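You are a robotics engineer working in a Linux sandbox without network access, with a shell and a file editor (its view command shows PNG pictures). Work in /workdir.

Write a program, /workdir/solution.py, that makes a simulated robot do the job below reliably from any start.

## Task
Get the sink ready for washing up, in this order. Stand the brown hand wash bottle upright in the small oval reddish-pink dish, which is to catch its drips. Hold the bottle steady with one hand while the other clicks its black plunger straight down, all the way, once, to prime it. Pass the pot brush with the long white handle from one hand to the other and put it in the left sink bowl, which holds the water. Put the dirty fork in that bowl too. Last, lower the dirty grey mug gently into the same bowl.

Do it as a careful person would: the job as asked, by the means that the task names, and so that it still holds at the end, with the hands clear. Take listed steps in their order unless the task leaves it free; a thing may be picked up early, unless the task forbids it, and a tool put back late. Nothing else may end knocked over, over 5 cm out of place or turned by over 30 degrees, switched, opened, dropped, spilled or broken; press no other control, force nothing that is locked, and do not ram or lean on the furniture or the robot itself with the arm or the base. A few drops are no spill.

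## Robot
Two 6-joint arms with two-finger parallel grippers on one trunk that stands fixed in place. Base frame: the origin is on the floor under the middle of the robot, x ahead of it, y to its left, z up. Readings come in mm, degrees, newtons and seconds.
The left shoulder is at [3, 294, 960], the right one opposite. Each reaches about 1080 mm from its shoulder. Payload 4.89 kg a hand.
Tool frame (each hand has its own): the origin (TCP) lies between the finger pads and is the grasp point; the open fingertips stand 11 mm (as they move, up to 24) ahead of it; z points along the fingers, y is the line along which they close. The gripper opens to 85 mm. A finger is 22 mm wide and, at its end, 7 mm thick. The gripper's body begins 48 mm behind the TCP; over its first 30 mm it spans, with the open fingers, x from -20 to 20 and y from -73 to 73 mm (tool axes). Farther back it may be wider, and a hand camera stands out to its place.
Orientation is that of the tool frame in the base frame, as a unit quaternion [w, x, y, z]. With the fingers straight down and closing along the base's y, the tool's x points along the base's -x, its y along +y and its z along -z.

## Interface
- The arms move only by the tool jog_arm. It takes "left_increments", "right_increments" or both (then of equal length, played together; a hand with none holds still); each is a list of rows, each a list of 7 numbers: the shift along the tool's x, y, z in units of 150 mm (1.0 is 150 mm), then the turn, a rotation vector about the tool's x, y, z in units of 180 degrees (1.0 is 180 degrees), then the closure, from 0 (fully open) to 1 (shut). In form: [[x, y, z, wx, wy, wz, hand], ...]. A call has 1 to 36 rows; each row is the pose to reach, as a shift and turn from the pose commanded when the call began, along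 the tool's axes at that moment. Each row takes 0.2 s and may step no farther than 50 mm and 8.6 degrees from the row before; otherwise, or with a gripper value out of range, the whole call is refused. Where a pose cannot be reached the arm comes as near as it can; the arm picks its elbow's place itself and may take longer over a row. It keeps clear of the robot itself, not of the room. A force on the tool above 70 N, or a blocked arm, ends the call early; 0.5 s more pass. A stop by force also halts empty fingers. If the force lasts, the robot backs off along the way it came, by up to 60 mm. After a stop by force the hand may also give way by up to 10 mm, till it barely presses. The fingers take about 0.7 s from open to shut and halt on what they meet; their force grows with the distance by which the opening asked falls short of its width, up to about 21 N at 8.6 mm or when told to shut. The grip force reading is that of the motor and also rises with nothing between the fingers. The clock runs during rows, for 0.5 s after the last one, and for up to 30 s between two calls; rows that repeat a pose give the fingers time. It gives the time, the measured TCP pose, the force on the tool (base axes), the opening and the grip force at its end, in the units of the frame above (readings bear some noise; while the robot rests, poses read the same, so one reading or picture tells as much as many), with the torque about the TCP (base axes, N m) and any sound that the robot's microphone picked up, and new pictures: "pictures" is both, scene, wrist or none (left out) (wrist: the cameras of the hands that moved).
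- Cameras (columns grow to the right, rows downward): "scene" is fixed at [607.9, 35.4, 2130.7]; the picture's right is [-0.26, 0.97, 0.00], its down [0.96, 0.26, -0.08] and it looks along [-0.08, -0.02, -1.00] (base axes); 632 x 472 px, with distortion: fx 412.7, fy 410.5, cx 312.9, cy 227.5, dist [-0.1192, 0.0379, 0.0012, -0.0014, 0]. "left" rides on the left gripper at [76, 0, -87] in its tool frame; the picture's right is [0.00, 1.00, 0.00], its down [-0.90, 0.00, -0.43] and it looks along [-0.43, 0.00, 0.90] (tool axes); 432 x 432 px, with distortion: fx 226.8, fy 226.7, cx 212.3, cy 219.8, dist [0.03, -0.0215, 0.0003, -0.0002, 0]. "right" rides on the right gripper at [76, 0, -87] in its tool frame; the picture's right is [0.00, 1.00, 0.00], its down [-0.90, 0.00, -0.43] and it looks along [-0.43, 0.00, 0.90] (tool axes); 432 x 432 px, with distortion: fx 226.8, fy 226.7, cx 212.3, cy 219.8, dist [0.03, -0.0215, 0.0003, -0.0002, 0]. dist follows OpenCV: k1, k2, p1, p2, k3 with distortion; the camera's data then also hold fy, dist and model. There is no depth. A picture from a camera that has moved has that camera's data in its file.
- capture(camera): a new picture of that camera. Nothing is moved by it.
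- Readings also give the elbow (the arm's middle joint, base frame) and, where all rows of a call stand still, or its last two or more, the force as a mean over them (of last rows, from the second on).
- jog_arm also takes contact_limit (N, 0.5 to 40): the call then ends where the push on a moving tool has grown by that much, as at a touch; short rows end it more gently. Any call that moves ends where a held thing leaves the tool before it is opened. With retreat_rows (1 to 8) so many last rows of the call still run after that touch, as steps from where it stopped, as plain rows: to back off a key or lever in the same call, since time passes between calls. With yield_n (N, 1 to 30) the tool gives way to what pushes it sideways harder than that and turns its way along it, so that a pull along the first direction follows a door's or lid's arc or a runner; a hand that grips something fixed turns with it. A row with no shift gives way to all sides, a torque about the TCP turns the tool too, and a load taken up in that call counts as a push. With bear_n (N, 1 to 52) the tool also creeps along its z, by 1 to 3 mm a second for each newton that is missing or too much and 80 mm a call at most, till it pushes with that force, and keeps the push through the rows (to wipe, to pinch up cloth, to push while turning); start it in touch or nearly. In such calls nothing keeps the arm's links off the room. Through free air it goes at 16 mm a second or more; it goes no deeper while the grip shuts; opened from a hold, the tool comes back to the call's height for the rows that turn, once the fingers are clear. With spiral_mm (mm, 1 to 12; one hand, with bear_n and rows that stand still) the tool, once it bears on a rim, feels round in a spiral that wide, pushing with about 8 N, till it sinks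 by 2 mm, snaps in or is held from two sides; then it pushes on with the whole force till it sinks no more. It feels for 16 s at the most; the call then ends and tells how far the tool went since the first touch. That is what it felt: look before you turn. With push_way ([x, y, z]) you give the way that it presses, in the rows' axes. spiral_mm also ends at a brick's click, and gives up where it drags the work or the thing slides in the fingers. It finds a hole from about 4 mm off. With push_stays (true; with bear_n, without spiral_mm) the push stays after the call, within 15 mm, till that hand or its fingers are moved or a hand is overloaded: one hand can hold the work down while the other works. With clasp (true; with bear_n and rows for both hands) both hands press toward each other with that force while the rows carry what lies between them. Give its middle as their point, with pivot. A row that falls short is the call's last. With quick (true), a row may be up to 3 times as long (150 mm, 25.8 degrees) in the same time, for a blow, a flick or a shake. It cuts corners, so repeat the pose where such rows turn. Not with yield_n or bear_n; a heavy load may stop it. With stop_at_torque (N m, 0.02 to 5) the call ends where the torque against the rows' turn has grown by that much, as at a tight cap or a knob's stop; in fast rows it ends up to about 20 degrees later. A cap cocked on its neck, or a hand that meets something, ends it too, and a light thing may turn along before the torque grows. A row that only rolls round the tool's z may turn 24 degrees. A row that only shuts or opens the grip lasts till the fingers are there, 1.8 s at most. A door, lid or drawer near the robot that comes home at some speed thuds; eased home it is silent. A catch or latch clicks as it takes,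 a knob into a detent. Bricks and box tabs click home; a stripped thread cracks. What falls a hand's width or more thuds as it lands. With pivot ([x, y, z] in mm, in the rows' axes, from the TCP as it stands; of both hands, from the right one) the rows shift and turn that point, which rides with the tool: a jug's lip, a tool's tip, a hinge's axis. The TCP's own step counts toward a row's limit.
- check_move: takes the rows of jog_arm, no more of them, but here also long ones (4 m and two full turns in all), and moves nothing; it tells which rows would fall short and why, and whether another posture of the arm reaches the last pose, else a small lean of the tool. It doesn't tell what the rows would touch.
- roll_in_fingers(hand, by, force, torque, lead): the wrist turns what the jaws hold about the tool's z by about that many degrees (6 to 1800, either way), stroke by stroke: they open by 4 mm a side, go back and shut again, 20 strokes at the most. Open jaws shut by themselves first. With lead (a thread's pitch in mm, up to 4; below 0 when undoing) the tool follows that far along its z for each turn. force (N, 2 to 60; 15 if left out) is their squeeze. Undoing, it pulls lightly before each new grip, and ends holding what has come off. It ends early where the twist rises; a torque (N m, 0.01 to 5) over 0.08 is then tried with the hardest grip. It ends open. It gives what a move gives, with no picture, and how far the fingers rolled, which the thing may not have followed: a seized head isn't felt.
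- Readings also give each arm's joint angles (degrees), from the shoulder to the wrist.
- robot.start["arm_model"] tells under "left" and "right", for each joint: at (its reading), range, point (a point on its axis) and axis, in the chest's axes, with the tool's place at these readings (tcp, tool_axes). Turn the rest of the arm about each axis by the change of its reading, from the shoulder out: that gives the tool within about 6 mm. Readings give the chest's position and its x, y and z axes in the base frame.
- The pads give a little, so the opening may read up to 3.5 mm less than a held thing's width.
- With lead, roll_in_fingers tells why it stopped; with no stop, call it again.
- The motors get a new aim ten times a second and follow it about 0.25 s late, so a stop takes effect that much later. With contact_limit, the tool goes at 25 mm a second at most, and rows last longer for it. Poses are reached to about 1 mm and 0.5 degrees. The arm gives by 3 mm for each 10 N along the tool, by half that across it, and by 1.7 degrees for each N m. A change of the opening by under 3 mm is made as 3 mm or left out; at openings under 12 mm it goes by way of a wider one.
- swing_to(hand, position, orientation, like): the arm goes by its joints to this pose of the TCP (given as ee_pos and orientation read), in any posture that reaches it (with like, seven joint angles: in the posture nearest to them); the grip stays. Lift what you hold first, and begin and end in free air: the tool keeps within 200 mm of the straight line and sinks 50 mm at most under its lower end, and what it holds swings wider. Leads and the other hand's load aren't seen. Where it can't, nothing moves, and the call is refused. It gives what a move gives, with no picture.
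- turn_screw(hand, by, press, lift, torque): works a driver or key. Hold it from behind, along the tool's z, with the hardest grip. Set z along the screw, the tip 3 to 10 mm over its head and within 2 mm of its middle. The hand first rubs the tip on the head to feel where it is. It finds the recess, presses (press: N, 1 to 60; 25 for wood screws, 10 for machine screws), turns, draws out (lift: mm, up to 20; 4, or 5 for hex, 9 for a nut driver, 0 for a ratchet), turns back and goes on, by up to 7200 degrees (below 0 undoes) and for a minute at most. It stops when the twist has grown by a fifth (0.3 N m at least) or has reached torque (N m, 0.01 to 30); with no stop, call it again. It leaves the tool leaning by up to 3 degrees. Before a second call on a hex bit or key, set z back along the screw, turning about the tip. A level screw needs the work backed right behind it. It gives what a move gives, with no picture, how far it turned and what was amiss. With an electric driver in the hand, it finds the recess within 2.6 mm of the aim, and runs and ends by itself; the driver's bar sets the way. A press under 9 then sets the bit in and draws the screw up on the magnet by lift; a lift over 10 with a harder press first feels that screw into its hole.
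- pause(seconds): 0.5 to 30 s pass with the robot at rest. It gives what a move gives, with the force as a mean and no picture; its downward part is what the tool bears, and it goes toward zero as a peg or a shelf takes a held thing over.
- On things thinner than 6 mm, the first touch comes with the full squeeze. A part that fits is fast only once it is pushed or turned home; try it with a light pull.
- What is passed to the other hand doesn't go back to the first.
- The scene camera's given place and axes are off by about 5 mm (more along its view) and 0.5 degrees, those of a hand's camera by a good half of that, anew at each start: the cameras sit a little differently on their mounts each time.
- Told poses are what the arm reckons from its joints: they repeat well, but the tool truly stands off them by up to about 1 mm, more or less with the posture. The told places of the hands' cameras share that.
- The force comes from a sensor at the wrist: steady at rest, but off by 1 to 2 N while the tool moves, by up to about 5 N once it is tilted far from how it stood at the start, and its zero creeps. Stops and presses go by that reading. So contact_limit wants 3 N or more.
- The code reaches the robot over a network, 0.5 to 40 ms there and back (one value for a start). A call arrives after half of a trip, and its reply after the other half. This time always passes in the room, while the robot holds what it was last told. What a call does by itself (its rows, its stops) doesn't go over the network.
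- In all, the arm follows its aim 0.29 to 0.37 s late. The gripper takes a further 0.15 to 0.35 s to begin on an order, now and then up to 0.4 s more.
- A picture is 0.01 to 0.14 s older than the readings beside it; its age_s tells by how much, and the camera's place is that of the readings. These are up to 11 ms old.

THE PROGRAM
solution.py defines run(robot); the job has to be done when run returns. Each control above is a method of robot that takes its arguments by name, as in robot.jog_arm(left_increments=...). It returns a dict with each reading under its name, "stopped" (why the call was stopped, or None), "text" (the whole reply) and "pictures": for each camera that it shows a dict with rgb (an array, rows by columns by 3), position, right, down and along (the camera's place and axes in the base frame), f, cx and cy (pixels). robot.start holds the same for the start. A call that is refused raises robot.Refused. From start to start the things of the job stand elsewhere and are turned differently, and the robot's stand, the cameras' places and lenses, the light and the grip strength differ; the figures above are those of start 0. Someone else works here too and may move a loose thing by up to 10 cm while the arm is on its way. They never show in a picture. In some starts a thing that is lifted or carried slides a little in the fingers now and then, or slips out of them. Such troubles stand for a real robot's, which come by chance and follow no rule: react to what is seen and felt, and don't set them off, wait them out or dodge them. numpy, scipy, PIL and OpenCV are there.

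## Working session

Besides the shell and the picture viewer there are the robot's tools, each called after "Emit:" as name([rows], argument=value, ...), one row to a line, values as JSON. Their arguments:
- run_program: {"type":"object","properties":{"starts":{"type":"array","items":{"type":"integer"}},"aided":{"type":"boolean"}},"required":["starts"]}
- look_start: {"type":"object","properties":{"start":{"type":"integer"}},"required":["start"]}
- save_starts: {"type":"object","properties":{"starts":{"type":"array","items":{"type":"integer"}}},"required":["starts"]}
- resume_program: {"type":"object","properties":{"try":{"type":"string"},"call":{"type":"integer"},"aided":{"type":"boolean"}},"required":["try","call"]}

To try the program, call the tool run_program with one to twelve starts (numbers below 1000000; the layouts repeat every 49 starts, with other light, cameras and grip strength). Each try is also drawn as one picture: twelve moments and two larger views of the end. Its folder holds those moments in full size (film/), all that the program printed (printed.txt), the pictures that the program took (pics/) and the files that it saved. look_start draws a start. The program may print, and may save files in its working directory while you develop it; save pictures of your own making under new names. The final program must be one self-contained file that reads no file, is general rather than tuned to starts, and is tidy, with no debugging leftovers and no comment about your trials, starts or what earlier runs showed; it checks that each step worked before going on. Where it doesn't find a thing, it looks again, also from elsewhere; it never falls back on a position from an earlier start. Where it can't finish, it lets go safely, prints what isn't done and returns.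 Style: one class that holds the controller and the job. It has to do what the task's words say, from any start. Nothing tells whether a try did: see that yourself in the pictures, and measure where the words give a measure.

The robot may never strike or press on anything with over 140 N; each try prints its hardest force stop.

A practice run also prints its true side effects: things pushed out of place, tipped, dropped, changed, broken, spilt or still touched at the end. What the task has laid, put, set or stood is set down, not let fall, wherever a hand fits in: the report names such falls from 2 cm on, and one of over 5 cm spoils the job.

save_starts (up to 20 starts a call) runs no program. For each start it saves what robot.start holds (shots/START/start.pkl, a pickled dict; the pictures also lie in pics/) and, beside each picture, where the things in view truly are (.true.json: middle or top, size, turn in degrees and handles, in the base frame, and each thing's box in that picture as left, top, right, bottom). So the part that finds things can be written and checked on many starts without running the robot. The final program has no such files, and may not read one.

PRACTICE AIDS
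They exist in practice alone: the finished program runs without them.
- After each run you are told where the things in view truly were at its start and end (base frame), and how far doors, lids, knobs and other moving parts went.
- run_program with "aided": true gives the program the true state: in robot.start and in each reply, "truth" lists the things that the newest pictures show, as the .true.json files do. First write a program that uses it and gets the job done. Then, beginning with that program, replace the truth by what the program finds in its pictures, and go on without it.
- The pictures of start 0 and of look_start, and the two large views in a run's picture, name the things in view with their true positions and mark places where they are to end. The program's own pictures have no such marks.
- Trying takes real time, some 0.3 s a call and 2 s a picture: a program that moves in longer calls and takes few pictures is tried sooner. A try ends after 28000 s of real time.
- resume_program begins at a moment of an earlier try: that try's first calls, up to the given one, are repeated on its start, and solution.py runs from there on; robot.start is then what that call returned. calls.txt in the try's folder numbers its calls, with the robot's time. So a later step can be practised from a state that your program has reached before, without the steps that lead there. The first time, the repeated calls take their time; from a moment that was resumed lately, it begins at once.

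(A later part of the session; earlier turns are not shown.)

```bash
cd /workdir && sed -n 1,390p src/3_job.py
```

```text
# ------------------------------------------------------------------ the job

TRIES = 8
STANDOFF, HOVER = 85.0, 45.0
SAG = 30.0  # more room under the bottle, which can slide a long way down in the fingers before they lose it
FINGERS = slice(22, 54)  # among the spheres round an arm, its gripper and its load
FROM_ABOVE, FROM_THE_SIDE = (90, 75, 60), (35, 50, 20)  # dips of a camera's view, the best first
SURE_MATCH, FAIR_MATCH = 5.0, 2.0
LOOK_FIRST = {"mug": (-200, 610), "dish": (-250, 350), "bottle": (240, 170), "fork": (-270, -250), "brush": (-12, -420)}
GRIP_OPENING = {"bottle": 44.0, "brush": 40.0, "fork": 36.0, "mug": 32.0}
HELD_WIDTH = {"bottle": (19.0, 30.0), "brush": (4.0, 24.0), "fork": (1.5, 16.0), "mug": (1.5, 12.0)}


def grips(name):
    """Tool poses in the frame of a thing that take hold of it, and how awkward each is."""
    if name == "bottle":
        return collar_grips((0, 4, 8))
    if name == "mug":
        round_rim, lean, side = grid(np.arange(60, 301, 15), (-20, 0, 20), (-90, 90))
        return (turn("z", round_rim) @ shift(MUG_WALL, 0, MUG_HEIGHT - 17) @ pointing(side, 90 + lean),
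                np.abs(lean) / 15)
    if name == "fork":
        along, side, roll, lean = grid((2, -18, -38, -58), (0, 180), (-12, 0, 12), (-24, -12, 0, 12, 24))
        rise = 0.6 + 0.35 * np.abs(roll) + 0.12 * np.abs(lean)  # keeps the lowest corner of the fingers off the ground
        return (shift(0, 0, rise) @ handle_grips(along, side, roll, lean, fingertip(8)),
                (2 - along) / 10 + np.abs(roll) / 3 + np.abs(lean) / 6)
    along, side, roll, lean = grid((-50, -4, 24), (0, 180), (-32, -16, -8, 0, 8, 16, 32), (-24, -8, 0, 8, 16, 32))
    return (handle_grips(along, side, roll, lean, 12),
            np.abs(along + 4) / 8 + (180 - side) / 45 + (roll / 20) ** 2 + (lean / 24) ** 2)


def collar_grips(aheads):
    """Grips from the side that have the bottle's collar so far ahead of the TCP, and how awkward each is."""
    heading, dip, roll, ahead = grid(np.arange(0, 360, 7.5), (4, 12, 20), (0, 180), aheads)
    return shift(0, 0, COLLAR - 1) @ pointing(heading, dip, roll) @ shift(0, 0, -ahead), roll / 360 + ahead / 5


def handle_grips(along, side, roll, lean, ahead):
    """Grips from above on a handle that lies along x, `ahead` of the TCP, rolled round it and leaning along it."""
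    return shift(along, 0, 0) @ turn("x", roll) @ turn("y", lean) @ pointing(side, 90) @ shift(0, 0, -ahead)


class SinkJob:
    """The controller of both arms and the steps of the job."""

    def __init__(self, robot):
        self.robot = robot
        self.reading = robot.start
        self.random = np.random.default_rng(0)
        self.opening = dict.fromkeys(HANDS, OPEN)  # as last asked for
        self.load = dict.fromkeys(HANDS)           # name of the held thing and its pose in the tool frame
        self.things = {}                           # poses of the things that lie or stand somewhere
        self.booked = {}                           # poses that are kept free for things yet to come
        self.unseen = []                           # boxes to keep out of until they have been looked into
        self.mount = {}                            # how far each hand's camera sits off its told place
        self.rest = {}
        self.sink = np.eye(4)
        self.taker = None                          # the hand that the brush has been passed to
        self.failures = 0                          # of the step in hand

    # ---- readings

    def pose(self, hand):
        pose = shift(*self.reading[hand + "_ee_pos"])
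        pose[:3, :3] = Rotation.from_quat(np.roll(self.reading[hand + "_orientation"], -1)).as_matrix()
        return pose

    def joints(self, hand):
        return np.delete(self.reading[hand + "_joint angles"], 2)

    def width(self, hand):
        return self.reading[hand + "_width"]

    def force(self, hand):
        return np.array(self.reading[hand + "_contact_force"], float)

    def in_sink_frame(self, points):
        return apply(np.linalg.inv(self.sink), points)

    # ---- clearance and the choice of poses

    def riders(self, opening, load):
        """Spheres round a gripper and what it holds, in the tool frame."""
        spheres = gripper_spheres(opening)
        return np.vstack([spheres, carried(load[1], BULK[load[0]])]) if load else spheres

    def bulk(self, hand, tool=None, opening=None):
        """Spheres round an arm, where it stands or with the tool at the given pose."""
        tool, links = arm_frames(hand, self.joints(hand) if tool is None else arm_joints(hand, tool))
        riders = self.riders(self.width(hand), self.load[hand]) if opening is None else gripper_spheres(opening)
        return np.concatenate([links, carried(tool, riders)], -2)

    def gaps(self, hand, joints, opening, load=None, spare=(), partner=None):
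        """Room round each sphere of an arm, its gripper and its load; things named in `spare` do not count."""
        tool, links = arm_frames(hand, joints)
        body = np.concatenate([links[..., 2:, :], carried(tool, self.riders(opening, load))], -2)
        points, local = body[..., :3], self.in_sink_frame(body[..., :3])
        shy = {"brush": (0, 0, 0, 14)} if self.taker == OTHER[hand] else {}  # the first hand must not touch it again
        others = [carried(pose, BULK[name] + shy.get(name, 0)) for name, pose in self.things.items()
                  if name not in spare]
        room = np.min([kitchen_distance(local), box_distance(local, self.unseen), box_distance(points, STAND),
                       sphere_distance(points, self.bulk(OTHER[hand]) if partner is None else partner)], 0)
        if others:
            room = np.minimum(room, sphere_distance(points, np.vstack(others)))
        room[..., 19:] = np.minimum(room[..., 19:], sphere_distance(points[..., 19:, :], links[..., :15, :]) + 10)
        return room - body[..., 3]

    def strain(self, hand, tools, opening, load=None, spare=(), partner=None, resting=False):
        """A cost for tool poses that grows near obstacles and joint limits; infinite where they cannot be taken."""
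        joints = arm_joints(hand, tools)
        slack = posture_slack(joints)
        cost = np.full(slack.shape, np.inf)
        able = slack > 1
        if able.any():
            gaps = self.gaps(hand, joints[able], opening, load, spare, partner)
            gaps[:, FINGERS] += 2 * min(self.failures, 4)  # they feel their way, and the room may have been misjudged
            if resting:
                gaps[:, -len(BULK[load[0]]):] += 12
            crowding = np.exp(-np.maximum(gaps, -20) / 12)
            total = 8 * crowding[:, :FINGERS.start].max(1) + 3 * length(crowding[:, FINGERS.start:])
            cost[able] = np.where(gaps.min(1) > -2.5, total + 4 * np.exp(-slack[able] / 8), np.inf)
        return cost

    def rest_bulk(self, hand):
        return self.bulk(hand, self.rest[hand], OPEN)

    def whim(self, shape):
        """Costs drawn by chance, so that a choice that has failed is not made again and again."""
        return self.random.uniform(0, min(self.failures, 4), shape)

    def effort(self, hand, tools):
        """A small cost for the way to these poses."""
        way = length((arm_joints(hand, tools) - self.joints(hand)) * JOINT_LEVER)
        return way / 1500 + self.whim(way.shape)

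    # ---- motion

    def play(self, hand, poses, **options):
        """Run the tool through the poses, one a row. Tells whether nothing stopped it."""
        base = self.pose(hand)
        for part in np.array_split(poses, (len(poses) + 35) // 36):
            steps = np.linalg.inv(base) @ part
            rows = np.c_[place_of(steps) / 150, Rotation.from_matrix(steps[:, :3, :3]).as_rotvec() / np.pi,
                         np.full(len(part), 1 - self.opening[hand] / OPEN)]
            self.reading = self.robot.jog_arm(**{hand + "_increments": rows.tolist()}, **options)
            if self.reading["stopped"] or apart(self.pose(hand), part[-1])[0] > 25:
                return False
            base = part[-1]
        return True

    def follow(self, hand, way, pace, **options):
        """Go along a fine chain of poses, at most `pace` mm a row."""
        return self.play(hand, paced(way, pace, arm_joints(hand, way)), **options)

    def line(self, hand, goal, pace=20.0, **options):
        """Go straight to a pose."""
        return self.follow(hand, blend(self.pose(hand), goal, [0, 1]), pace, **options)

    def feel(self, hand, goal, limit=4.0, pace=4.0):
        """Go slowly toward a pose and stop at a touch. Tells whether it got there untouched."""
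        return self.line(hand, goal, pace, contact_limit=limit)

    def set_fingers(self, hand, opening):
        if opening != self.opening[hand]:
            self.opening[hand] = opening
            self.play(hand, self.pose(hand)[None].repeat(2, 0))

    def route(self, hand, goal, margin):
        """A fine chain of tool poses on a clear way to the goal, or None.

        An empty hand is led by its joints. A loaded one is led through space, so that it turns about the
        vertical and its load stays over the counter.
        """
        start, load = self.pose(hand), self.load[hand]
        hangs = [load, ("bottle", load[1] @ shift(0, 0, -SAG))] if load and load[0] == "bottle" else [load]
        if load:
            change = goal[:3, :3] @ start[:3, :3].T
            twist = np.degrees(np.arctan2(change[1, 0] - change[0, 1], change[0, 0] + change[1, 1]))
            tilted = turn("z", -twist) @ goal
            wound = (arm_joints(hand, goal) - self.joints(hand)) @ [-1, 0, 0, 0, 0, 1] * SIDE[hand]
            twist += 360 * np.round((wound - twist) / 360) * (abs(start[2, 2]) > 0.8)
            scale = np.array([1, 1, 1, 3.5, 3.5 * apart(start, tilted)[1] + 1])
            ends = np.array([np.r_[place_of(start), 0, 0], np.r_[place_of(goal), twist, 1]]) * scale
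            spread = np.array([110, 110, 110, 130, 0])

            def posture(states):
                x, y, z, yaw, share = (states / scale).T
                tools = turn("z", yaw) @ blend(start, tilted, share)
                tools[:, :3, 3] = np.c_[x, y, z]
                return arm_joints(hand, tools)
        else:
            ends = np.array([arm_joints(hand, start), arm_joints(hand, goal)]) * JOINT_LEVER
            spread = np.array([170, 170, 170, 120, 90, 40])

            def posture(states):
                return states / JOINT_LEVER

        def room(joints):
            gaps = np.hstack([self.gaps(hand, joints, self.width(hand), hang) for hang in hangs])
            inland = np.full(len(joints), 999.0)
            if load:
                middle = apply(arm_frames(hand, joints)[0] @ load[1], np.array([MIDDLE[load[0]]]))
                inland = self.in_sink_frame(middle)[:, 0, 0] - COUNTER_EDGE - 30
            return np.c_[gaps, inland, 5 * posture_slack(joints)]

        at_ends = room(posture(ends)) - 1

        def clear(states):
            near_ends = at_ends + 0.15 * np.maximum(length(states[:, None] - ends) - 10, 0)[..., None]
            return np.all(room(posture(states)) >= np.minimum(margin, near_ends.min(1)), 1)

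        def draw(count):
            between = ends[0] + self.random.uniform(-0.1, 1.1) * (ends[1] - ends[0])
            return between + self.random.normal(0, spread) * min(0.6 + count / 60, 2.5)

        way = connect(ends[0], ends[1], clear, draw)
        if way is None:
            return None
        states = np.vstack([np.linspace(a, b, int(length(b - a) / 6) + 2)[1:] for a, b in zip(way, way[1:])])
        return np.concatenate([[start], arm_frames(hand, posture(states))[0]])

    def travel(self, hand, goal):
        """Go to a pose round all obstacles. Tells whether it got there, with its load if it has one."""
        def arrived():
            distance, angle = apart(self.pose(hand), goal)
            return distance < 12 and angle < 3

        for margin in (30, 20, 12, 12):
            way = None if arrived() else self.route(hand, goal, margin)
            if way is None:
                continue
            self.play(hand, np.concatenate([paced(way, 28 if self.load[hand] else 44, arm_joints(hand, way)), [goal]]))
            if self.load[hand] and not self.holds(hand):
                return False
            if self.reading["stopped"]:
                behind = way[:np.argmin(np.add(*apart(way, self.pose(hand)))) + 1][:-16:-1]
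                self.follow(hand, np.concatenate([[self.pose(hand)], behind]), 15)
                return False
        return arrived()

    def park(self, hand):
        if not any(self.travel(hand, self.rest[hand]) for _ in range(3)):
            raise RuntimeError(f"the {hand} arm found no way back to its side")

    def back_off(self, hand, distance=STANDOFF):
        """Draw the hand back along its fingers."""
        self.line(hand, self.pose(hand) @ shift(0, 0, -distance), 12)

    def holds(self, hand):
        """Whether the fingers are shut on a load; one that has slipped out is struck off."""
        if self.load[hand] and self.width(hand) < 1:
            name, in_tool = self.load[hand]
            self.things[name], self.load[hand] = self.pose(hand) @ in_tool, None
            print(f"The {name} has slipped from the {hand} hand.")
        return self.load[hand] is not None

    def pinch(self, hand, name, pose):
        """Shut the fingers on a thing, and open them again unless it is as wide as it should be."""
        self.set_fingers(hand, 0.0)
        low, high = HELD_WIDTH[name]
        if low <= self.width(hand) <= high:
            self.load[hand] = name, np.linalg.inv(self.pose(hand)) @ pose
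            self.things.pop(name, None)
        else:
            self.set_fingers(hand, GRIP_OPENING[name])
        return self.holds(hand)

    # ---- looking

    def view(self, camera, screens=()):
        """A new picture, ready for matching; the arms and the given spheres hide what lies behind them."""
        picture = dict(self.robot.capture(camera=camera)["pictures"][camera])
        if camera in HANDS:
            picture["position"] = picture["position"] + self.pose(camera)[:3, :3] @ self.mount[camera]
        return prepare(picture, np.vstack([*(self.bulk(hand, opening=self.width(hand)) for hand in HANDS), *screens]))

    def look_at(self, hand, point, dips=FROM_ABOVE, along=(0, 0, 0), partner=None):
        """Bring a hand's camera to face a point with nothing in between, best `along` a line if one is given.

        Tells whether that could be done.
        """
        heading, dip, roll, distance = grid(np.arange(0, 360, 20), dips, (0, 180), (300, 375))
        camera = shift(*point) @ pointing(heading, dip, roll) @ shift(0, 0, -distance) @ turn("z", 90)
        tools = camera @ turn("x", -12) @ np.linalg.inv(CAMERA_MOUNT)
        sight = np.linspace(point, place_of(camera), 9, axis=1)[:, 2:]
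        free = np.minimum(kitchen_distance(self.in_sink_frame(sight)),
                          sphere_distance(sight, self.bulk(OTHER[hand], opening=self.width(OTHER[hand]))))
        cost = self.strain(hand, tools, self.width(hand), partner=partner) + self.effort(hand, tools) + distance / 150
        cost += np.abs(dip - dips[0]) / 30 + 4 * np.exp(-np.maximum(free.min(1), -20) / 20)
        cost -= 8 * np.abs(camera[:, :3, 2] @ along)
        return any(self.travel(hand, tools[i]) for i in np.argsort(cost)[:3] if np.isfinite(cost[i]))

    def last_place(self, name):
        """The x, y and heading in the sink frame at which a thing was last seen, or None."""
        return flat(np.linalg.inv(self.sink) @ self.things[name]) if name in self.things else None

    def spot(self, name, hand, around=None):
        """Seek a thing in a new picture, near its last place or widely round another. Tells whether it is there."""
        poses = {load[0]: self.pose(holder) @ load[1] for holder, load in self.load.items() if load} | self.things
        hiding = [carried(poses["bottle"], BULK["bottle"])] if name == "dish" and "bottle" in poses else []
        last = self.last_place(name)
        middle, reach = (last, 120) if around is None else (around, 220)
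        pose, match = locate(name, [self.view(hand, hiding)], self.sink, middle, reach, self.random, last,
                             self.last_place("dish"))
        stayed = pose is not None and last is not None and apart(pose, self.things[name])[0] < 12
        if match < (FAIR_MATCH if stayed else SURE_MATCH):
            return False
        if stayed and around is None and name in ("bottle", "mug"):  # from close by, their heading hardly shows
            pose[:3, :3] = self.things[name][:3, :3]
        self.things[name] = pose
        return True

    def watch(self, hand, point, ahead=()):
        """Let the other hand's camera face a hand's load from the side, clear of the tool poses that lie ahead."""
        sweep = np.vstack([self.bulk(hand, tool) for tool in (self.pose(hand), *ahead)])
        self.look_at(OTHER[hand], point, FROM_THE_SIDE, self.pose(hand)[:3, 1], sweep)

    def spot_load(self, hand):
        """Look with both hands' cameras how a load now sits in the fingers. Gives its pose."""
        name, in_tool = self.load[hand]
        seen, match = locate_held(name, [self.view(camera) for camera in HANDS], self.pose(hand), in_tool, self.random)
        if match > SURE_MATCH:
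            self.load[hand] = name, seen
        return self.pose(hand) @ self.load[hand][1]

    def search_for(self, name):
        """Look where a thing was last seen, then ever farther from there. Gives the hand that sees it, or None."""
        first = self.last_place(name)[:2] if name in self.things else np.array(LOOK_FIRST[name], float)
        places = np.transpose(grid((-250, -10, 230), np.arange(-650, 1100, 240)))
        places = places[np.isfinite(surface_height(*places.T))]
        for x, y in [first, *places[np.argsort(length(places - first))]]:
            height = np.nan_to_num(surface_height(x, y), nan=COUNTER) + MIDDLE[name][2]
            point = place_of(self.sink @ shift(x, y, height))
            for hand in HANDS if point[1] > 0 else HANDS[::-1]:
                self.park(OTHER[hand])
                dips = FROM_THE_SIDE if name == "bottle" and height > COUNTER else FROM_ABOVE
                if self.look_at(hand, point, dips) and self.spot(name, hand, (x, y)):
                    return hand
        self.things.pop(name, None)
        return None

    def find(self, name):
        hand = self.search_for(name)
        if hand is None:
            raise RuntimeError(f"the {name} is nowhere to be seen")
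        return hand

    def find_sink(self):
        for _ in range(3):
            views = [self.view(camera) for camera in (*HANDS, "scene")]
            self.sink, match = locate_sink(views, self.random)
            if match > 30:
                closer, match = locate_sink(views[:2], self.random, self.sink)
                self.sink = closer if match > 15 else self.sink
                return
            for hand in HANDS:
                self.line(hand, shift(-20, 70 * SIDE[hand], 30) @ self.pose(hand))
        raise RuntimeError("the sink is nowhere to be seen")

    def check_cameras(self):
        for hand in HANDS:
            picture = self.robot.start["pictures"][hand]
            offset, match = mount_error(picture, self.pose(hand), self.width(hand), self.random)
            self.mount[hand] = offset * (match > SURE_MATCH)

    def survey(self):
        """Find the sink, a resting pose for each arm at its own side, and the things of the job."""
        self.check_cameras()
        self.find_sink()
        for hand in HANDS:
            x, y, z = grid((250, 330), (480, 560, 640), (1280, 1380))
            tools = shift(x, SIDE[hand] * y, z) @ pointing(0, 90)
            self.rest[hand] = tools[np.argmin(self.strain(hand, tools, OPEN) + (640 - y) / 400 + z / 1000)]
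        self.unseen = [(COUNTER_EDGE + 15, WALL, -900, 1330, COUNTER, COUNTER + MUG_HEIGHT)]
        for name in ("mug", "dish", "bottle", "fork"):
            self.search_for(name)
        self.unseen = []

    # ---- taking hold and setting down

    def berths(self, name, aside=False):
        """Poses in which a thing may be set down, at its goal or aside on the counter, and how poor each is."""
        if aside:
            x, y, yaw = grid(np.arange(-260, 200, 50), np.arange(-600, 1100, 60), np.arange(0, 360, 30))
            poses = lying(name, np.c_[x, y, yaw])
            x, y = carried(poses, BULK[name]).T[:2]
            cost = np.where(np.all((surface_height(x, y) >= COUNTER) & (x > COUNTER_EDGE + 30), 0),
                            np.abs((self.sink @ poses)[:, 1, 3]) / 60, np.inf)
```

```bash
cd /workdir && sed -n 390,762p src/3_job.py
```

```text
                            np.abs((self.sink @ poses)[:, 1, 3]) / 60, np.inf)
        elif name == "bottle":
            twist = np.arange(0, 360, 7.5)
            return (self.things["dish"] @ shift(0, 0, DISH_FLOOR) @ turn("z", twist),
                    (np.abs(wrap(twist, 180)) / 25) ** 1.5)
        else:
            steps = np.arange(-110, 111, 22)
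            x, y, yaw, slant = grid(steps, steps, np.arange(0, 360, 15), (0, 10, 20, 29) if name == "brush" else 0)
            afloat = np.maximum(WATER - 4, BOWL_FLOOR + 22 + 90 * np.sin(np.radians(slant)))
            poses = shift(x, y, afloat if name == "brush" else BOWL_FLOOR) @ turn("z", yaw) @ turn("y", slant)
            x, y, _, radius = carried(poses, BULK[name]).T
            inside = np.min(np.minimum(130 - np.abs(x), 145 - np.abs(y)) - radius, 0)
            cost = 2 * np.exp(-inside / 14) + slant / 5
        poses, cost = poses[cost < 18], cost[cost < 18]
        taken = [carried(np.linalg.inv(self.sink) @ pose, BULK[other])
                 for other, pose in [*self.things.items(), *self.booked.items()] if other != name]
        taken = np.vstack(taken + [DRAIN] * (name != "brush")) * (1, 1, 0, 1)
        body = carried(poses, BULK[name])
        room = np.min(sphere_distance(body[..., :3] * (1, 1, 0), taken) - body[..., 3], 1)
        return self.sink @ poses, cost + 4 * np.exp(-np.maximum(room, -30) / 14)

    def berth_strain(self, hand, load, tools, partner=None):
        """The strain of coming down to these tool poses with a load, and of drawing back without it."""
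        opening, spare = GRIP_OPENING[load[0]], self.spared(load[0])
        total = self.strain(hand, tools, opening, load, spare, partner, resting=True)
        able = np.isfinite(total)
        for clear in (shift(0, 0, HOVER) @ tools[able], tools[able] @ shift(0, 0, -STANDOFF)):
            total[able] += self.strain(hand, clear, opening, None, spare, partner) / 2
        return total

    def best_berth(self, hand, load, berths, shunned=()):
        """The tool pose that best sets a load down in one of the berths, unlike the shunned ones, and its cost."""
        tools, partner = berths[0] @ np.linalg.inv(load[1]), self.rest_bulk(OTHER[hand])
        cost = berths[1] + self.effort(hand, tools)
        for distance, angle in (apart(tools, tool) for tool in shunned):
            cost = cost + 4 * (distance < 50) + 8 * (angle < 25)
        best, total = cheapest(cost, lambda part: self.berth_strain(hand, load, tools[part], partner), 150)
        return (None, total) if best is None else (tools[best], total)

    @staticmethod
    def spared(name):
        """The things that are no obstacle while this one is handled."""
        return ("bottle", "dish") if name == "bottle" else (name,)

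    def berth_cost(self, name, aside=False):
        """A function of a hand and its grip that tells how well the thing could then be set down."""
        berths = self.berths(name, aside)
        return lambda hand, hold: self.best_berth(hand, (name, np.linalg.inv(hold)), berths)[1]

    def best_grip(self, name, hands, onward, among=None):
        """The hand and the grip that suit both the thing's place and the `onward` cost of what follows."""
        holds, awkward = among or grips(name)
        tools, spare = self.things[name] @ holds, self.spared(name)
        costs, choices = [], []
        for hand in hands:
            cost = awkward + self.effort(hand, tools)
            for back, weight in ((0, 1.0), (STANDOFF / 2, 0.5), (STANDOFF, 0.5)):
                cost += weight * self.strain(hand, tools @ shift(0, 0, -back), GRIP_OPENING[name], None, spare,
                                             self.rest_bulk(OTHER[hand]))
            shortlist = np.argsort(cost)[:30]
            costs += list(cost[shortlist])
            choices += [(hand, hold) for hold in holds[shortlist]]
        best, _ = cheapest(np.array(costs), lambda part: onward(*choices[part[0]]))
        return (None, None) if best is None else choices[best]

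    def grasp(self, name, hand, hold):
        """Shut a hand on a thing, looking again on the last stretch. Tells whether it holds it."""
        if hand is None:
            print(f"No hand can get at the {name} where it seems to be.")
            return False
        planned = self.things[name]

        def still_there():
            return self.spot(name, hand) and max(np.divide(apart(planned, self.things[name]), (18, 12))) < 1

        self.park(OTHER[hand])
        self.set_fingers(hand, GRIP_OPENING[name])
        if not self.travel(hand, planned @ hold @ shift(0, 0, -STANDOFF)):
            return False
        for back in (0.45 * STANDOFF, 0.0):
            if not still_there():
                break
            untouched = self.feel(hand, self.things[name] @ hold @ shift(0, 0, -back), limit=6)
        else:
            if still_there() and apart(self.pose(hand), self.things[name] @ hold)[0] < 9:
                if not untouched:
                    self.back_off(hand, 1.5)
                if self.pinch(hand, name, self.things[name]):
                    return True
        self.back_off(hand, STANDOFF + place_of(np.linalg.inv(planned @ hold) @ self.pose(hand))[2])
        return False

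    def lift(self, name, hand, hold):
        """Take hold of a thing and lift it. Tells whether it came along."""
        if self.grasp(name, hand, hold):
            self.line(hand, shift(0, 0, 14) @ self.pose(hand), 5)
            if self.holds(hand):
                self.back_off(hand, 50)
        return self.holds(hand)

    def put_down(self, hand, aside=False):
        """Carry the load to a berth and let go of it there. Tells whether it did; if not, the load has slipped out.

        A load that comes to rest too high may stand on something, and is taken to another berth. If it rests
        just as high there, it has slid down in the fingers.
        """
        name, shunned, leeway = self.load[hand][0], [], 9.0
        hover, into_dish = HOVER + SAG * (name == "bottle"), name == "bottle" and not aside
        while self.holds(hand):
            self.park(OTHER[hand])
            goal, _ = self.best_berth(hand, self.load[hand], self.berths(name, aside), shunned)
            if goal is None or len(shunned) == TRIES:
                raise RuntimeError(f"there is no place within reach for the {name}")
            shunned.append(goal)
            if not self.travel(hand, shift(0, 0, hover) @ goal):
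                continue
            aim = self.guide_bottle(hand, goal) if into_dish else goal
            if aim is not None and self.lower(hand, aim):
                height = place_of(self.pose(hand) - aim)[2]
                if self.bottle_sits(hand) if into_dish else height < leeway:
                    self.release(hand)
                    return True
                leeway = height + 4
            self.line(hand, shift(0, 0, max(hover - place_of(self.pose(hand) - goal)[2], 15)) @ self.pose(hand), 8)
        return False

    def guide_bottle(self, hand, goal):
        """Bring the bottle upright close over the dish, with both in view. Gives the tool pose that sets it down.

        Gives None where the dish has been moved or the bottle sits so that this takes a new plan.
        """
        berth = goal @ self.load[hand][1]
        self.watch(hand, place_of(berth) + [0, 0, 70], (goal, goal @ shift(0, 0, -STANDOFF)))
        for height in (HOVER - 10, 20):
            if not self.holds(hand):
                return None
            self.spot_load(hand)
            self.spot("dish", OTHER[hand])
            offset = place_of(self.things["dish"] - berth) * (1, 1, 0)
            goal = shift(*offset) @ berth @ np.linalg.inv(self.load[hand][1])
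            if length(offset) > 20 or np.isinf(self.berth_strain(hand, self.load[hand], goal[None])[0]):
                return None
            self.line(hand, shift(0, 0, height) @ goal, 5)
        return goal

    def bottle_sits(self, hand):
        """Whether the held bottle is seen to stand upright on the floor of the dish."""
        bottle = self.spot_load(hand)
        self.spot("dish", OTHER[hand])
        offset = place_of(bottle - self.things["dish"] @ shift(0, 0, DISH_FLOOR))
        return length(offset[:2]) < 15 and offset[2] < 9 and bottle[2, 2] > np.cos(np.radians(6))

    def lower(self, hand, goal):
        """Lower the load toward its berth till it comes to rest. Tells whether it is still held."""
        afloat = self.load[hand][0] == "brush" and place_of(goal)[2] < COUNTER
        for _ in range(2):
            self.feel(hand, shift(0, 0, 0 if afloat else -12) @ goal, pace=3)
            if not self.holds(hand) or place_of(self.pose(hand) - goal)[2] < 4:
                break
        return self.holds(hand)

    def release(self, hand):
        name, in_tool = self.load[hand]
        self.things[name], self.load[hand] = self.pose(hand) @ in_tool, None
        self.set_fingers(hand, GRIP_OPENING[name])
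        self.back_off(hand)

    def move(self, name, aside=False):
        """Find a thing, take it to its berth and set it down. Tells whether that went well."""
        self.find(name)
        hand, hold = self.best_grip(name, HANDS, self.berth_cost(name, aside))
        return self.lift(name, hand, hold) and self.put_down(hand, aside)

    # ---- the steps

    def bottle_in_dish(self):
        if not self.spot("dish", self.find("bottle")):
            self.find("dish")
        return length(place_of(self.things["bottle"] - self.things["dish"])[:2]) < 18

    def stand_bottle(self):
        self.find("dish")
        return self.move("bottle") and self.bottle_in_dish()

    def keep_bottle_standing(self):
        return self.bottle_in_dish() or self.stand_bottle()

    def presses(self, holder, hold, bottle):
        """Tool poses of the other hand with its shut fingertips on the plunger, and their cost."""
        heading, dip = grid(np.arange(0, 360, 15), (90, 80, 70))
        tools = shift(*place_of(bottle @ shift(0, 0, PUMP_TOP))) @ pointing(heading, dip) @ shift(0, 0, -fingertip(0))
        partner = self.bulk(holder, bottle @ hold, 26.0)
        strain = sum(self.strain(OTHER[holder], shift(0, 0, rise) @ tools, 0.0, None, ("bottle",), partner)
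                     for rise in (-PUMP_STROKE, 50))
        return tools, strain + (90 - dip) / 5

    def press(self, holder):
        """Push the plunger of the held bottle down with the other hand. Tells whether it went all the way."""
        presser, in_tool = OTHER[holder], self.load[holder][1]
        tools, cost = self.presses(holder, np.linalg.inv(in_tool), self.pose(holder) @ in_tool)
        touch = tools[np.argmin(cost + self.effort(presser, tools))]
        self.set_fingers(presser, 0.0)
        if not self.travel(presser, shift(0, 0, 50) @ touch):
            return False
        self.line(presser, shift(0, 0, 3) @ touch, 6)
        idle, downward = self.force(presser), -self.pose(presser)[2, :3]
        self.play(presser, self.pose(presser)[None].repeat(15, 0), bear_n=26, push_way=downward.tolist())
        depth, push = place_of(touch - self.pose(presser))[2], (self.force(presser) - idle)[2]
        self.line(presser, shift(0, 0, 50) @ touch, 8)
        return -3 < depth - PUMP_STROKE < 8 and push > 18

    def prime_pump(self):
        if not self.keep_bottle_standing():
            return False
        bottle = self.things["bottle"]
        holder, hold = self.best_grip("bottle", HANDS, lambda hand, hold: self.presses(hand, hold, bottle)[1].min(),
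                                      collar_grips(8))  # a shallow grip leaves the nozzle room to go down
        if not self.grasp("bottle", holder, hold):
            return False
        try:
            pressed = self.press(holder)
            self.park(OTHER[holder])
        finally:
            self.release(holder)
        return pressed

    def tail_grips(self, taker):
        """The grips with which a hand may take the brush over by its tail, and their cost up to its berth."""
        roll, lean = grid((-15, 0, 15), (-10, -22, -34, -46, -58))
        holds, onward = handle_grips(-78, 0, roll, lean, 5), self.berth_cost("brush")
        return holds, np.abs(roll) / 30 + np.abs(lean) / 40 + [onward(taker, hold) for hold in holds]

    def taking_strain(self, giver, tool, brush, holds):
        """The strain of each of the other hand's grips on a brush that a hand holds out."""
        partner = np.vstack([self.bulk(giver, tool, 15.0), carried(brush, BULK["brush"][-2:])])
        return sum(self.strain(OTHER[giver], brush @ holds @ shift(0, 0, -back), GRIP_OPENING["brush"], None,
                               ("brush",), partner) for back in (0, STANDOFF))

    def best_meeting(self, giver, in_tool, holds, onward):
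        """The tool pose in which a hand best holds the brush out to the other one, and its cost."""
        middle = np.clip(self.in_sink_frame(np.zeros((1, 3)))[0, 1], -60, 400)
        x, y, z, yaw = grid((-190, -110), np.arange(middle + 90, min(middle - 100, 0), -90), (1000, 1110),
                            np.arange(0, 360, 20))
        brushes = self.sink @ shift(x, y, z) @ turn("z", yaw)
        tools = brushes @ np.linalg.inv(in_tool)
        cost = self.strain(giver, tools, 15.0, ("brush", in_tool), ("brush",), self.rest_bulk(OTHER[giver]))
        cost[posture_slack(arm_joints(giver, tools @ shift(0, 0, -STANDOFF))) < 1] = np.inf  # it could not draw back
        cost += length(np.c_[x + 110, y, z - 1000]) / 80 + self.whim(len(cost))  # best low over the bowl, as it drips

        def taking(part):
            return np.min(onward - onward.min() + self.taking_strain(giver, tools[part[0]], brushes[part[0]], holds))

        best, total = cheapest(cost + onward.min(), taking)
        return (None, total) if best is None else (tools[best], total)

    def pass_brush(self, giver):
        """Hand the brush over in the air. Tells whether the other hand has it.

        If not, it has slipped out, or it sat so badly in the fingers that it has been laid down for a new grip.
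        """
        taker = OTHER[giver]
        self.set_fingers(taker, GRIP_OPENING["brush"])
        takes = self.tail_grips(taker)
        for _ in range(2):
            self.park(taker)
            meeting, _ = self.best_meeting(giver, self.load[giver][1], *takes)
            if meeting is not None and self.travel(giver, meeting) and self.take_over(giver, *takes):
                self.taker, self.load[giver] = taker, None
                self.set_fingers(giver, GRIP_OPENING["brush"])
                self.back_off(giver)
                self.park(giver)
                return self.holds(taker)
            if not self.holds(giver):
                return False
        self.put_down(giver, aside=True)
        return False

    def take_over(self, giver, holds, onward):
        """Let the other hand look how the brush is held out, and shut on its tail. Tells whether it has a hold."""
        taker = OTHER[giver]
        self.watch(giver, place_of(self.pose(giver)))
        if not self.holds(giver):
            return False
        brush = self.spot_load(giver)
        cost = onward + self.taking_strain(giver, self.pose(giver), brush, holds)
        tool = brush @ holds[np.argmin(cost)]
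        if np.isinf(cost.min()) or not self.travel(taker, tool @ shift(0, 0, -STANDOFF)):
            return False
        self.feel(taker, tool, limit=6)
        if apart(self.pose(taker), tool)[0] < 8 and self.pinch(taker, "brush", brush):
            return True
        self.line(taker, tool @ shift(0, 0, -STANDOFF), 12)
        return False

    def book_mug_berth(self):
        """Keep the best place for the mug free of the brush and the fork."""
        if "mug" in self.things:
            hand, hold = self.best_grip("mug", HANDS, self.berth_cost("mug"))
            if hand:
                in_tool = np.linalg.inv(hold)
                self.booked["mug"] = self.best_berth(hand, ("mug", in_tool), self.berths("mug"))[0] @ in_tool

    def move_brush(self):
        if self.taker:  # it slipped out after the pass, and must not go back to the first hand
            return self.put_in_bowl("brush", [self.taker])
        self.book_mug_berth()
        self.find("brush")
        takes = {hand: self.tail_grips(OTHER[hand]) for hand in HANDS}
        giver, hold = self.best_grip("brush", HANDS,
                                     lambda hand, hold: self.best_meeting(hand, np.linalg.inv(hold), *takes[hand])[1])
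        if giver is None:  # only the hand that must take it over gets at it: that one first lays it out for the other
            self.move("brush", aside=True)
            return False
        return (self.lift("brush", giver, hold) and self.pass_brush(giver) and self.put_down(self.taker)
                and self.settled("brush", self.taker))

    def put_in_bowl(self, name, hands=HANDS):
        """Set a thing down in the left bowl. One that has slipped into it is taken up again and set down."""
        finder = self.find(name)
        slipped_in = self.in_bowl(name) and self.settled(name, finder)
        hand, hold = self.best_grip(name, hands, self.berth_cost(name))
        if hand is None and slipped_in:
            print(f"The {name} has slipped into the left bowl, and no hand can get at it to set it down anew.")
            return True
        return self.lift(name, hand, hold) and self.put_down(hand) and self.settled(name, hand)

    def in_bowl(self, name):
        return name in self.things and bowl_inset(self.last_place(name), "left") > 0

    def settled(self, name, hand):
        """Look into the left bowl to see how its contents have settled. Tells whether the thing is among them."""
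        if self.look_at(hand, place_of(self.sink) + [0, 0, WATER]):
            for thing in filter(self.in_bowl, ("brush", "fork", "mug")):
                self.spot(thing, hand)
        return self.in_bowl(name)

    def let_go(self):
        """Set down whatever is still held, on the counter or else on what lies below it."""
        for hand in HANDS:
            with contextlib.suppress(RuntimeError):
                if self.load[hand]:
                    self.put_down(hand, aside=True)
            if self.load[hand]:
                self.feel(hand, shift(0, 0, BOWL_FLOOR - place_of(self.pose(hand))[2]) @ self.pose(hand))
                self.release(hand)

    def run(self):
        steps = [("stand the bottle in the dish", self.stand_bottle),
                 ("prime the pump", self.prime_pump),
                 ("pass the brush into the left bowl", self.move_brush),
                 ("put the fork into the left bowl", lambda: self.put_in_bowl("fork")),
                 ("lower the mug into the left bowl", lambda: self.put_in_bowl("mug")),
                 ("see that the bottle still stands in the dish", self.keep_bottle_standing)]
        try:
            self.survey()
            while steps:
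                if steps[0][1]():
                    print("Done:", steps.pop(0)[0])
                    self.failures = 0
                elif self.failures < TRIES:
                    self.failures += 1
                else:
                    raise RuntimeError("try after try has failed")
            for hand in HANDS:
                self.park(hand)
        except (RuntimeError, self.robot.Refused) as trouble:
            print(f"Stopped: {trouble}.")
            print("Not done:", "; ".join(words for words, _ in steps) or "clearing the hands away")
            self.let_go()


def run(robot):
    SinkJob(robot).run()
```

```bash
cd /workdir && ls runs | grep ^042 && cat dev.py && cat hf.py && cat h1.py
```

```text
042_start1
042_start10
042_start130
042_start136
042_start2
042_start5
042_start7
042_start8


# ======================= DEV OVERLAY =======================
import pickle as _pk, time as _tm, json as _js, sys as _sys
np.set_printoptions(precision=1, suppress=True, linewidth=200)
_LOG=[]; _print=print
def print(*a,**k):
    t=' '.join(str(x) for x in a); _LOG.append(t)
    if MOCK: _print(t)
    else:
        open('log.txt','a').write(t+'\n')
        if t.startswith(('Stopped','Not done','calls','SUM')): _print(t[:260])
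_NAMES={'bottle':'hand wash bottle','dish':'trinket dish','brush':'pot brush','fork':'dirty fork','mug':'dirty mug'}
def _things(rep):
    t=rep.get('truth')
    if t is None: return {}
    return {x['name']:x for x in (t['things'] if isinstance(t,dict) else t)}
def true_pose(name,t):
    P=shift(t['centre'][0],t['centre'][1],t['foot_top_z'][0])@turn('z',t['yaw'])
    if name=='mug': P=P@shift(-19,0,0)
    if name=='brush': P=P@shift(0,-6,0); P[2,3]=t['centre'][2]-6
    return P
def tilt_of(pose): return np.degrees(np.arccos(np.clip(pose[..., 2, 2], -1, 1)))
def _p(P): return f"{place_of(P)} yaw {heading_of(P):.0f} tilt {tilt_of(P):.0f}"
class Spy:
    def __init__(s,r): s.r=r; s.start=r.start; s.Refused=r.Refused; s.n=0; s.truth=_things(r.start); s.job=None; s.t0=_tm.time()
    def __getattr__(s,k):
        f=getattr(s.r,k)
        def g(**kw):
            rep=f(**kw); s.n+=1
            s.fresh=_things(rep); s.truth.update(s.fresh)
            if k=='capture': s.pic=rep['pictures'][kw['camera']]
            if k=='jog_arm':
                for h in HANDS:
                    if h+'_increments' in kw:
                        rows=kw[h+'_increments']; o={a:b for a,b in kw.items() if 'incr' not in a}
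                        fr=_sys._getframe(1); st=[]
                        while fr and len(st)<5 and fr.f_code.co_name!='run': st.append(fr.f_code.co_name); fr=fr.f_back
                        snd=[x for x in rep['text'].split('\n') if 'sound' in x.lower() or 'heard' in x.lower()]
                        print(f"#{s.n} t{rep['t']:.1f} {h[0].upper()} {'<'.join(st[1:])} n{len(rows)} {o or ''} p{np.array(rep[h+'_ee_pos'])} F{np.array(rep[h+'_contact_force'])} M{np.round(rep[h+'_moment'],2).tolist()} w{rep[h+'_width']} g{rep[h+'_grip_force']} {rep['stopped'] or ''} {snd or ''}")
            return rep
        return g
class DevJob(SinkJob):
    def play(self,hand,poses,**o):
        ok=super().play(hand,poses,**o)
        d,a=apart(self.pose(hand),poses[-1])
        if ok and (d>3 or a>1.5): print(f'   off by {d:.1f} mm {a:.1f} deg q',self.joints(hand),'want',arm_joints(hand,poses[-1]))
        if not ok and 'contact_limit' not in o: 
            print('SUM !!! NOT OK',self.robot.n,hand,round(d),round(a),self.reading['stopped']); print(self.reading['text'])
            if not MOCK: _pk.dump((hand,poses,self.pose(hand)),open(f'notok_{self.robot.n}.pkl','wb'))
        return ok
    def route(self,hand,goal,margin):
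        t=_tm.process_time(); w=super().route(hand,goal,margin); t=_tm.process_time()-t
        if w is None or t>4: print(f'   route {hand} margin {margin} {"FAILED" if w is None else "ok"} {t:.1f}s')
        return w
    def best_grip(self,name,hands,onward,*a):
        t=_tm.process_time(); h,hold=super().best_grip(name,hands,onward,*a)
        if h:
            T=self.things[name]@hold; g=self.gaps(h,arm_joints(h,T),GRIP_OPENING[name],None,(name,'dish'),self.rest_bulk(OTHER[h])); print(f'   {"book" if _sys._getframe(1).f_code.co_name=="book_mug_berth" else "grip"} {name} {h} gaps {g[:22].min():.0f} {g[22:30].min():.0f} {g[30:].min():.0f} ahead {place_of(np.linalg.inv(hold)@shift(0,0,171))[2]:.0f} z{T[:3,2]*100} x{T[:3,0]*100} q{arm_joints(h,T)} {_tm.process_time()-t:.1f}s')
        return h,hold
    def best_berth(self,hand,load,berths,shunned=()):
        T,c=super().best_berth(hand,load,berths,shunned)
        if _sys._getframe(1).f_code.co_name=='put_down' and np.isfinite(c):
            B=np.linalg.inv(self.sink)@T@load[1]; q=arm_joints(hand,T); g=self.gaps(hand,q,GRIP_OPENING[load[0]],None,('dish',))
            rel=wrap(heading_of(T@load[1])-heading_of(self.things['dish']),180) if load[0]=='bottle' else heading_of(B)
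            b=carried(T@load[1],BULK[load[0]]); o=np.vstack([carried(P,BULK[n]) for n,P in self.things.items()])*(1,1,0,1); sep=np.min(sphere_distance(b[:,:3]*(1,1,0),o)-b[:,3])
            print(('SUM again' if shunned else '')+f'   berth {load[0]} {hand} K{place_of(B).round()} yaw {rel:.0f} tilt {tilt_of(B):.0f} cost {c:.1f} sep {sep:.0f} armgap {g[:22].min():.0f} q{q.round()}')
        return T,c
    def label(self,tag,name,cam,pic,extra=None):
        if MOCK: return
        _pk.dump(dict(pic=pic,truth=self.robot.fresh,all=dict(self.robot.truth),sink=self.sink,cam=cam,name=name,things=dict(self.things),load=dict(self.load),mount=dict(self.mount),
                      tools={h:self.pose(h) for h in HANDS},width={h:self.width(h) for h in HANDS},extra=extra),open(f'lab_{self.robot.n:03d}_{tag}_{name}_{cam}.pkl','wb'))
    def find_sink(self):
        super().find_sink(); b=self.robot.truth.get('left sink bowl')
        print('   sink',flat(self.sink),b and b['top'],'mount',self.mount)
    def spot(self,name,hand,around=None):
        before=self.things.get(name); keep=dict(self.things); t0=_tm.process_time(); r=super().spot(name,hand,around); now=self.things; self.things=keep
        self.label('spot' if around is None else 'find',name,hand,self.robot.pic,(_FOUND[0],_FOUND[1],around)); self.things=now
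        t=self.robot.fresh.get(_NAMES[name]); P=_FOUND[0]; msg=f'#{self.robot.n} spot {name} {hand} {"ok" if r else "NO"} match {_FOUND[1]:.1f} {_tm.process_time()-t0:.1f}s'
        if P is not None: msg+=f' K{flat(np.linalg.inv(self.sink)@P)}'
        big=not r
        if r and before is not None:
            d,a=apart(before,self.things[name]); msg+=f' moved {d:.1f} {a:.0f}'; big=d>15 and bowl_inset(self.last_place(name),'left')<0
        if t and P is not None:
            E=np.linalg.inv(true_pose(name,t))@P; msg+=f' err {place_of(E)} {heading_of(E):.0f} tilt {t["tilt"]}'; big|=r and length(place_of(E)[:2])>12
        print(('SUM ' if big else '')+msg)
        return r
    def holds(self,hand):
        name=self.load[hand] and self.load[hand][0]; r=super().holds(hand)
        if name and not r: print('SUM lost',name,'call',self.robot.n,'w',self.width(hand),'at',_p(np.linalg.inv(self.sink)@self.things[name]))
        return r
    true_in={}
    def spot_load(self,hand):
        if MOCK: return super().spot_load(hand)
        name,B=self.load[hand]; pics=[]; cap=self.robot
        def view(c):
            v=SinkJob.view(self,c); p=dict(self.robot.pic); p['position']=p['position']+self.pose(c)[:3,:3]@self.mount[c]; pics.append(p); return v
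        self.view=view; P=super().spot_load(hand); del self.view
        t=self.robot.fresh.get(_NAMES[name]) or self.robot.truth.get(_NAMES[name]); tool=self.pose(hand)
        scr=np.vstack([self.bulk(h,opening=self.width(h)) for h in HANDS])
        _pk.dump(dict(pics=pics,screens=scr,tool=tool,true=self.true_in.get(name,B),believed=B,found=self.load[hand][1],t=t,pump=self.robot.truth.get('black hand wash pump'),hand=hand,name=name,width=self.width(hand),sink=self.sink,things=dict(self.things),tools={h:self.pose(h) for h in HANDS}),open(f'hd_{self.robot.n:03d}.pkl','wb'))
        m=np.array([[0,0,93.]] if name=='bottle' else [[-3,8,6.]])
        side=np.degrees(np.arccos(abs(np.array(pics[HANDS.index(OTHER[hand])]['along'])@tool[:3,1])))
        print(f'#{self.robot.n} HELD {name} change {apart(B,self.load[hand][1])[0]:.0f} mm {apart(B,self.load[hand][1])[1]:.0f} deg tilt {tilt_of(P):.0f} off-side {side:.0f}',t and f"centre err {apply(P,m)[0]-t['centre']} true tilt {t['tilt']}")
        return P
    def bottle_sits(self,hand):
        r=super().bottle_sits(hand); P=self.pose(hand)@self.load[hand][1]
        print(('' if r else 'SUM')+f"   sits {r} {place_of(P-self.things['dish'])} tilt {tilt_of(P):.1f}"); return r
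    def take_over(self,giver,*a):
        r=super().take_over(giver,*a); print(('' if r else 'SUM')+f'   take {r} w {self.width(OTHER[giver])}'); return r
    def lower(self,hand,goal,*a):
        r=super().lower(hand,goal,*a); print(('' if r else 'SUM')+f'   lowered {r} {place_of(self.pose(hand)-goal)}'); return r
    def prime_pump(self):
        r=super().prime_pump()
        if not r: print('SUM prime failed',self.robot.n)
        return r
_FOUND=[None,0]; _locate=locate
def locate(*a,**k):
    _FOUND[:]=_locate(*a,**k); return tuple(_FOUND)
MOCK=False
def run(robot):
    job=DevJob(Spy(robot)); job.run()
    print('calls',job.robot.n,'t',job.reading['t'],'real',round(_tm.time()-job.robot.t0),'cpu',round(_tm.process_time()))
import os; os.environ['OMP_NUM_THREADS']=os.environ['OPENBLAS_NUM_THREADS']='1'
import sys,time
from hd import *
from multiprocessing import Pool
cv2.setNumThreads(1)
name=sys.argv[1]; opt=dict(demand=0.5,blur=3.0,views=(0,1),prior=(20,3,15,20,8,30),run='041')
for a in sys.argv[2:]: k,v=a.split('='); opt[k]=eval(v)
def fit(name, views, tool, in_tool, random):
    def moved(s):
        return turn("y", s[:,3]) @ turn("z", s[:,4]) @ turn("x", s[:,5]) @ shift(*s.T[:3]) @ in_tool
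    def score(s, blur):
        return agreement(OUTLINES[name], tool @ moved(s), views, blur, opt['demand']) - length(s / opt['prior'])
    sw=np.arange(-48,49,4) if name=='brush' else np.arange(-24,25,3)
    st=np.transpose(grid(np.arange(-40,41,5),0,np.arange(-15,16,5),sw,np.arange(-9,10,3) if name=='bottle' else (-4,0,4),0))
    s,v=search(score,st,(5,2,5,4,3,8),opt['blur'],random)
    return moved(s[None])[0],v,s
def one(f):
    d=load(f); t0=time.process_time()
    I,v,s=fit(name,[d['V'][i] for i in opt['views']],d['tool'],d['believed'],np.random.default_rng(0))
    pts=np.array([[-78,0,0],[84,0,0.]]) if name=='brush' else np.array([[0,0,0.],[0,0,93]])
    T=d['tool']@d['true']; E=(apply(d['tool']@I,pts)-apply(T,pts))@T[:3,:3]; E0=(apply(d['tool']@d['believed'],pts)-apply(T,pts))@T[:3,:3]
    return dict(f=d['f'],file=f,I=I,v=v,s=s,E=E,E0=E0,ang=apart(I,d['true'])[1],t=time.process_time()-t0,tilt=np.degrees(np.arccos(np.clip((d['tool']@I)[2,2],-1,1))),ttilt=d['t']['tilt'],
                ce=(apply(d['tool']@I,pts[1:])[0]-d['t']['centre']))
if __name__=='__main__':
    R=Pool(8).map(one,files(name,opt['run'])); pickle.dump(R,open(f'v/hf_{name}.pkl','wb'))
    E=np.array([r['E'] for r in R]); med=np.median(E,0); print('median',med.ravel(),'mad',1.48*np.median(abs(E-med),0).ravel(),'time',np.mean([r['t'] for r in R]).round(1),'match min/med',np.min([r['v'] for r in R]).round(1),np.median([r['v'] for r in R]).round(1))
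    if name=='brush':
        bad=[r for r in R if abs(r['E'][0]-med[0]).max()>8]
        for r in bad: print(r['f'],'v',round(r['v'],1),'E',r['E'].ravel(),'s',r['s'])
        print(len(bad),'of',len(R))
    else:
        for r in R: print(r['f'],'v',round(r['v'],1),'foot',r['E'][0],'was',r['E0'][0],'centre-truth',r['ce'],'tilt',round(r['tilt']),r['ttilt'])
from hd import *
F=files('brush'); ims=[]
for f in F[0::9][:8]:
    d=load(f); ims+=[overlay(d,i,[(d['true'],(0,255,0))]) for i in (0,1)]
sheet(ims,4,scale=0.9)
for f in F[::2]:
    d=load(f); P=d['tool']@d['true']; t=d['t']
    c=np.linalg.inv(P)@np.r_[t['centre'],1]
    print(d['f'],'droop',round(np.degrees(np.arcsin(-P[2,0]))),'tilt',t['tilt'],'c',c[:3],'w',d['width'],[round(float(agreement(OUTLINES['brush'],P[None],[v],b)[0]),1) for v in d['V'] for b in (0.8,3)])
```

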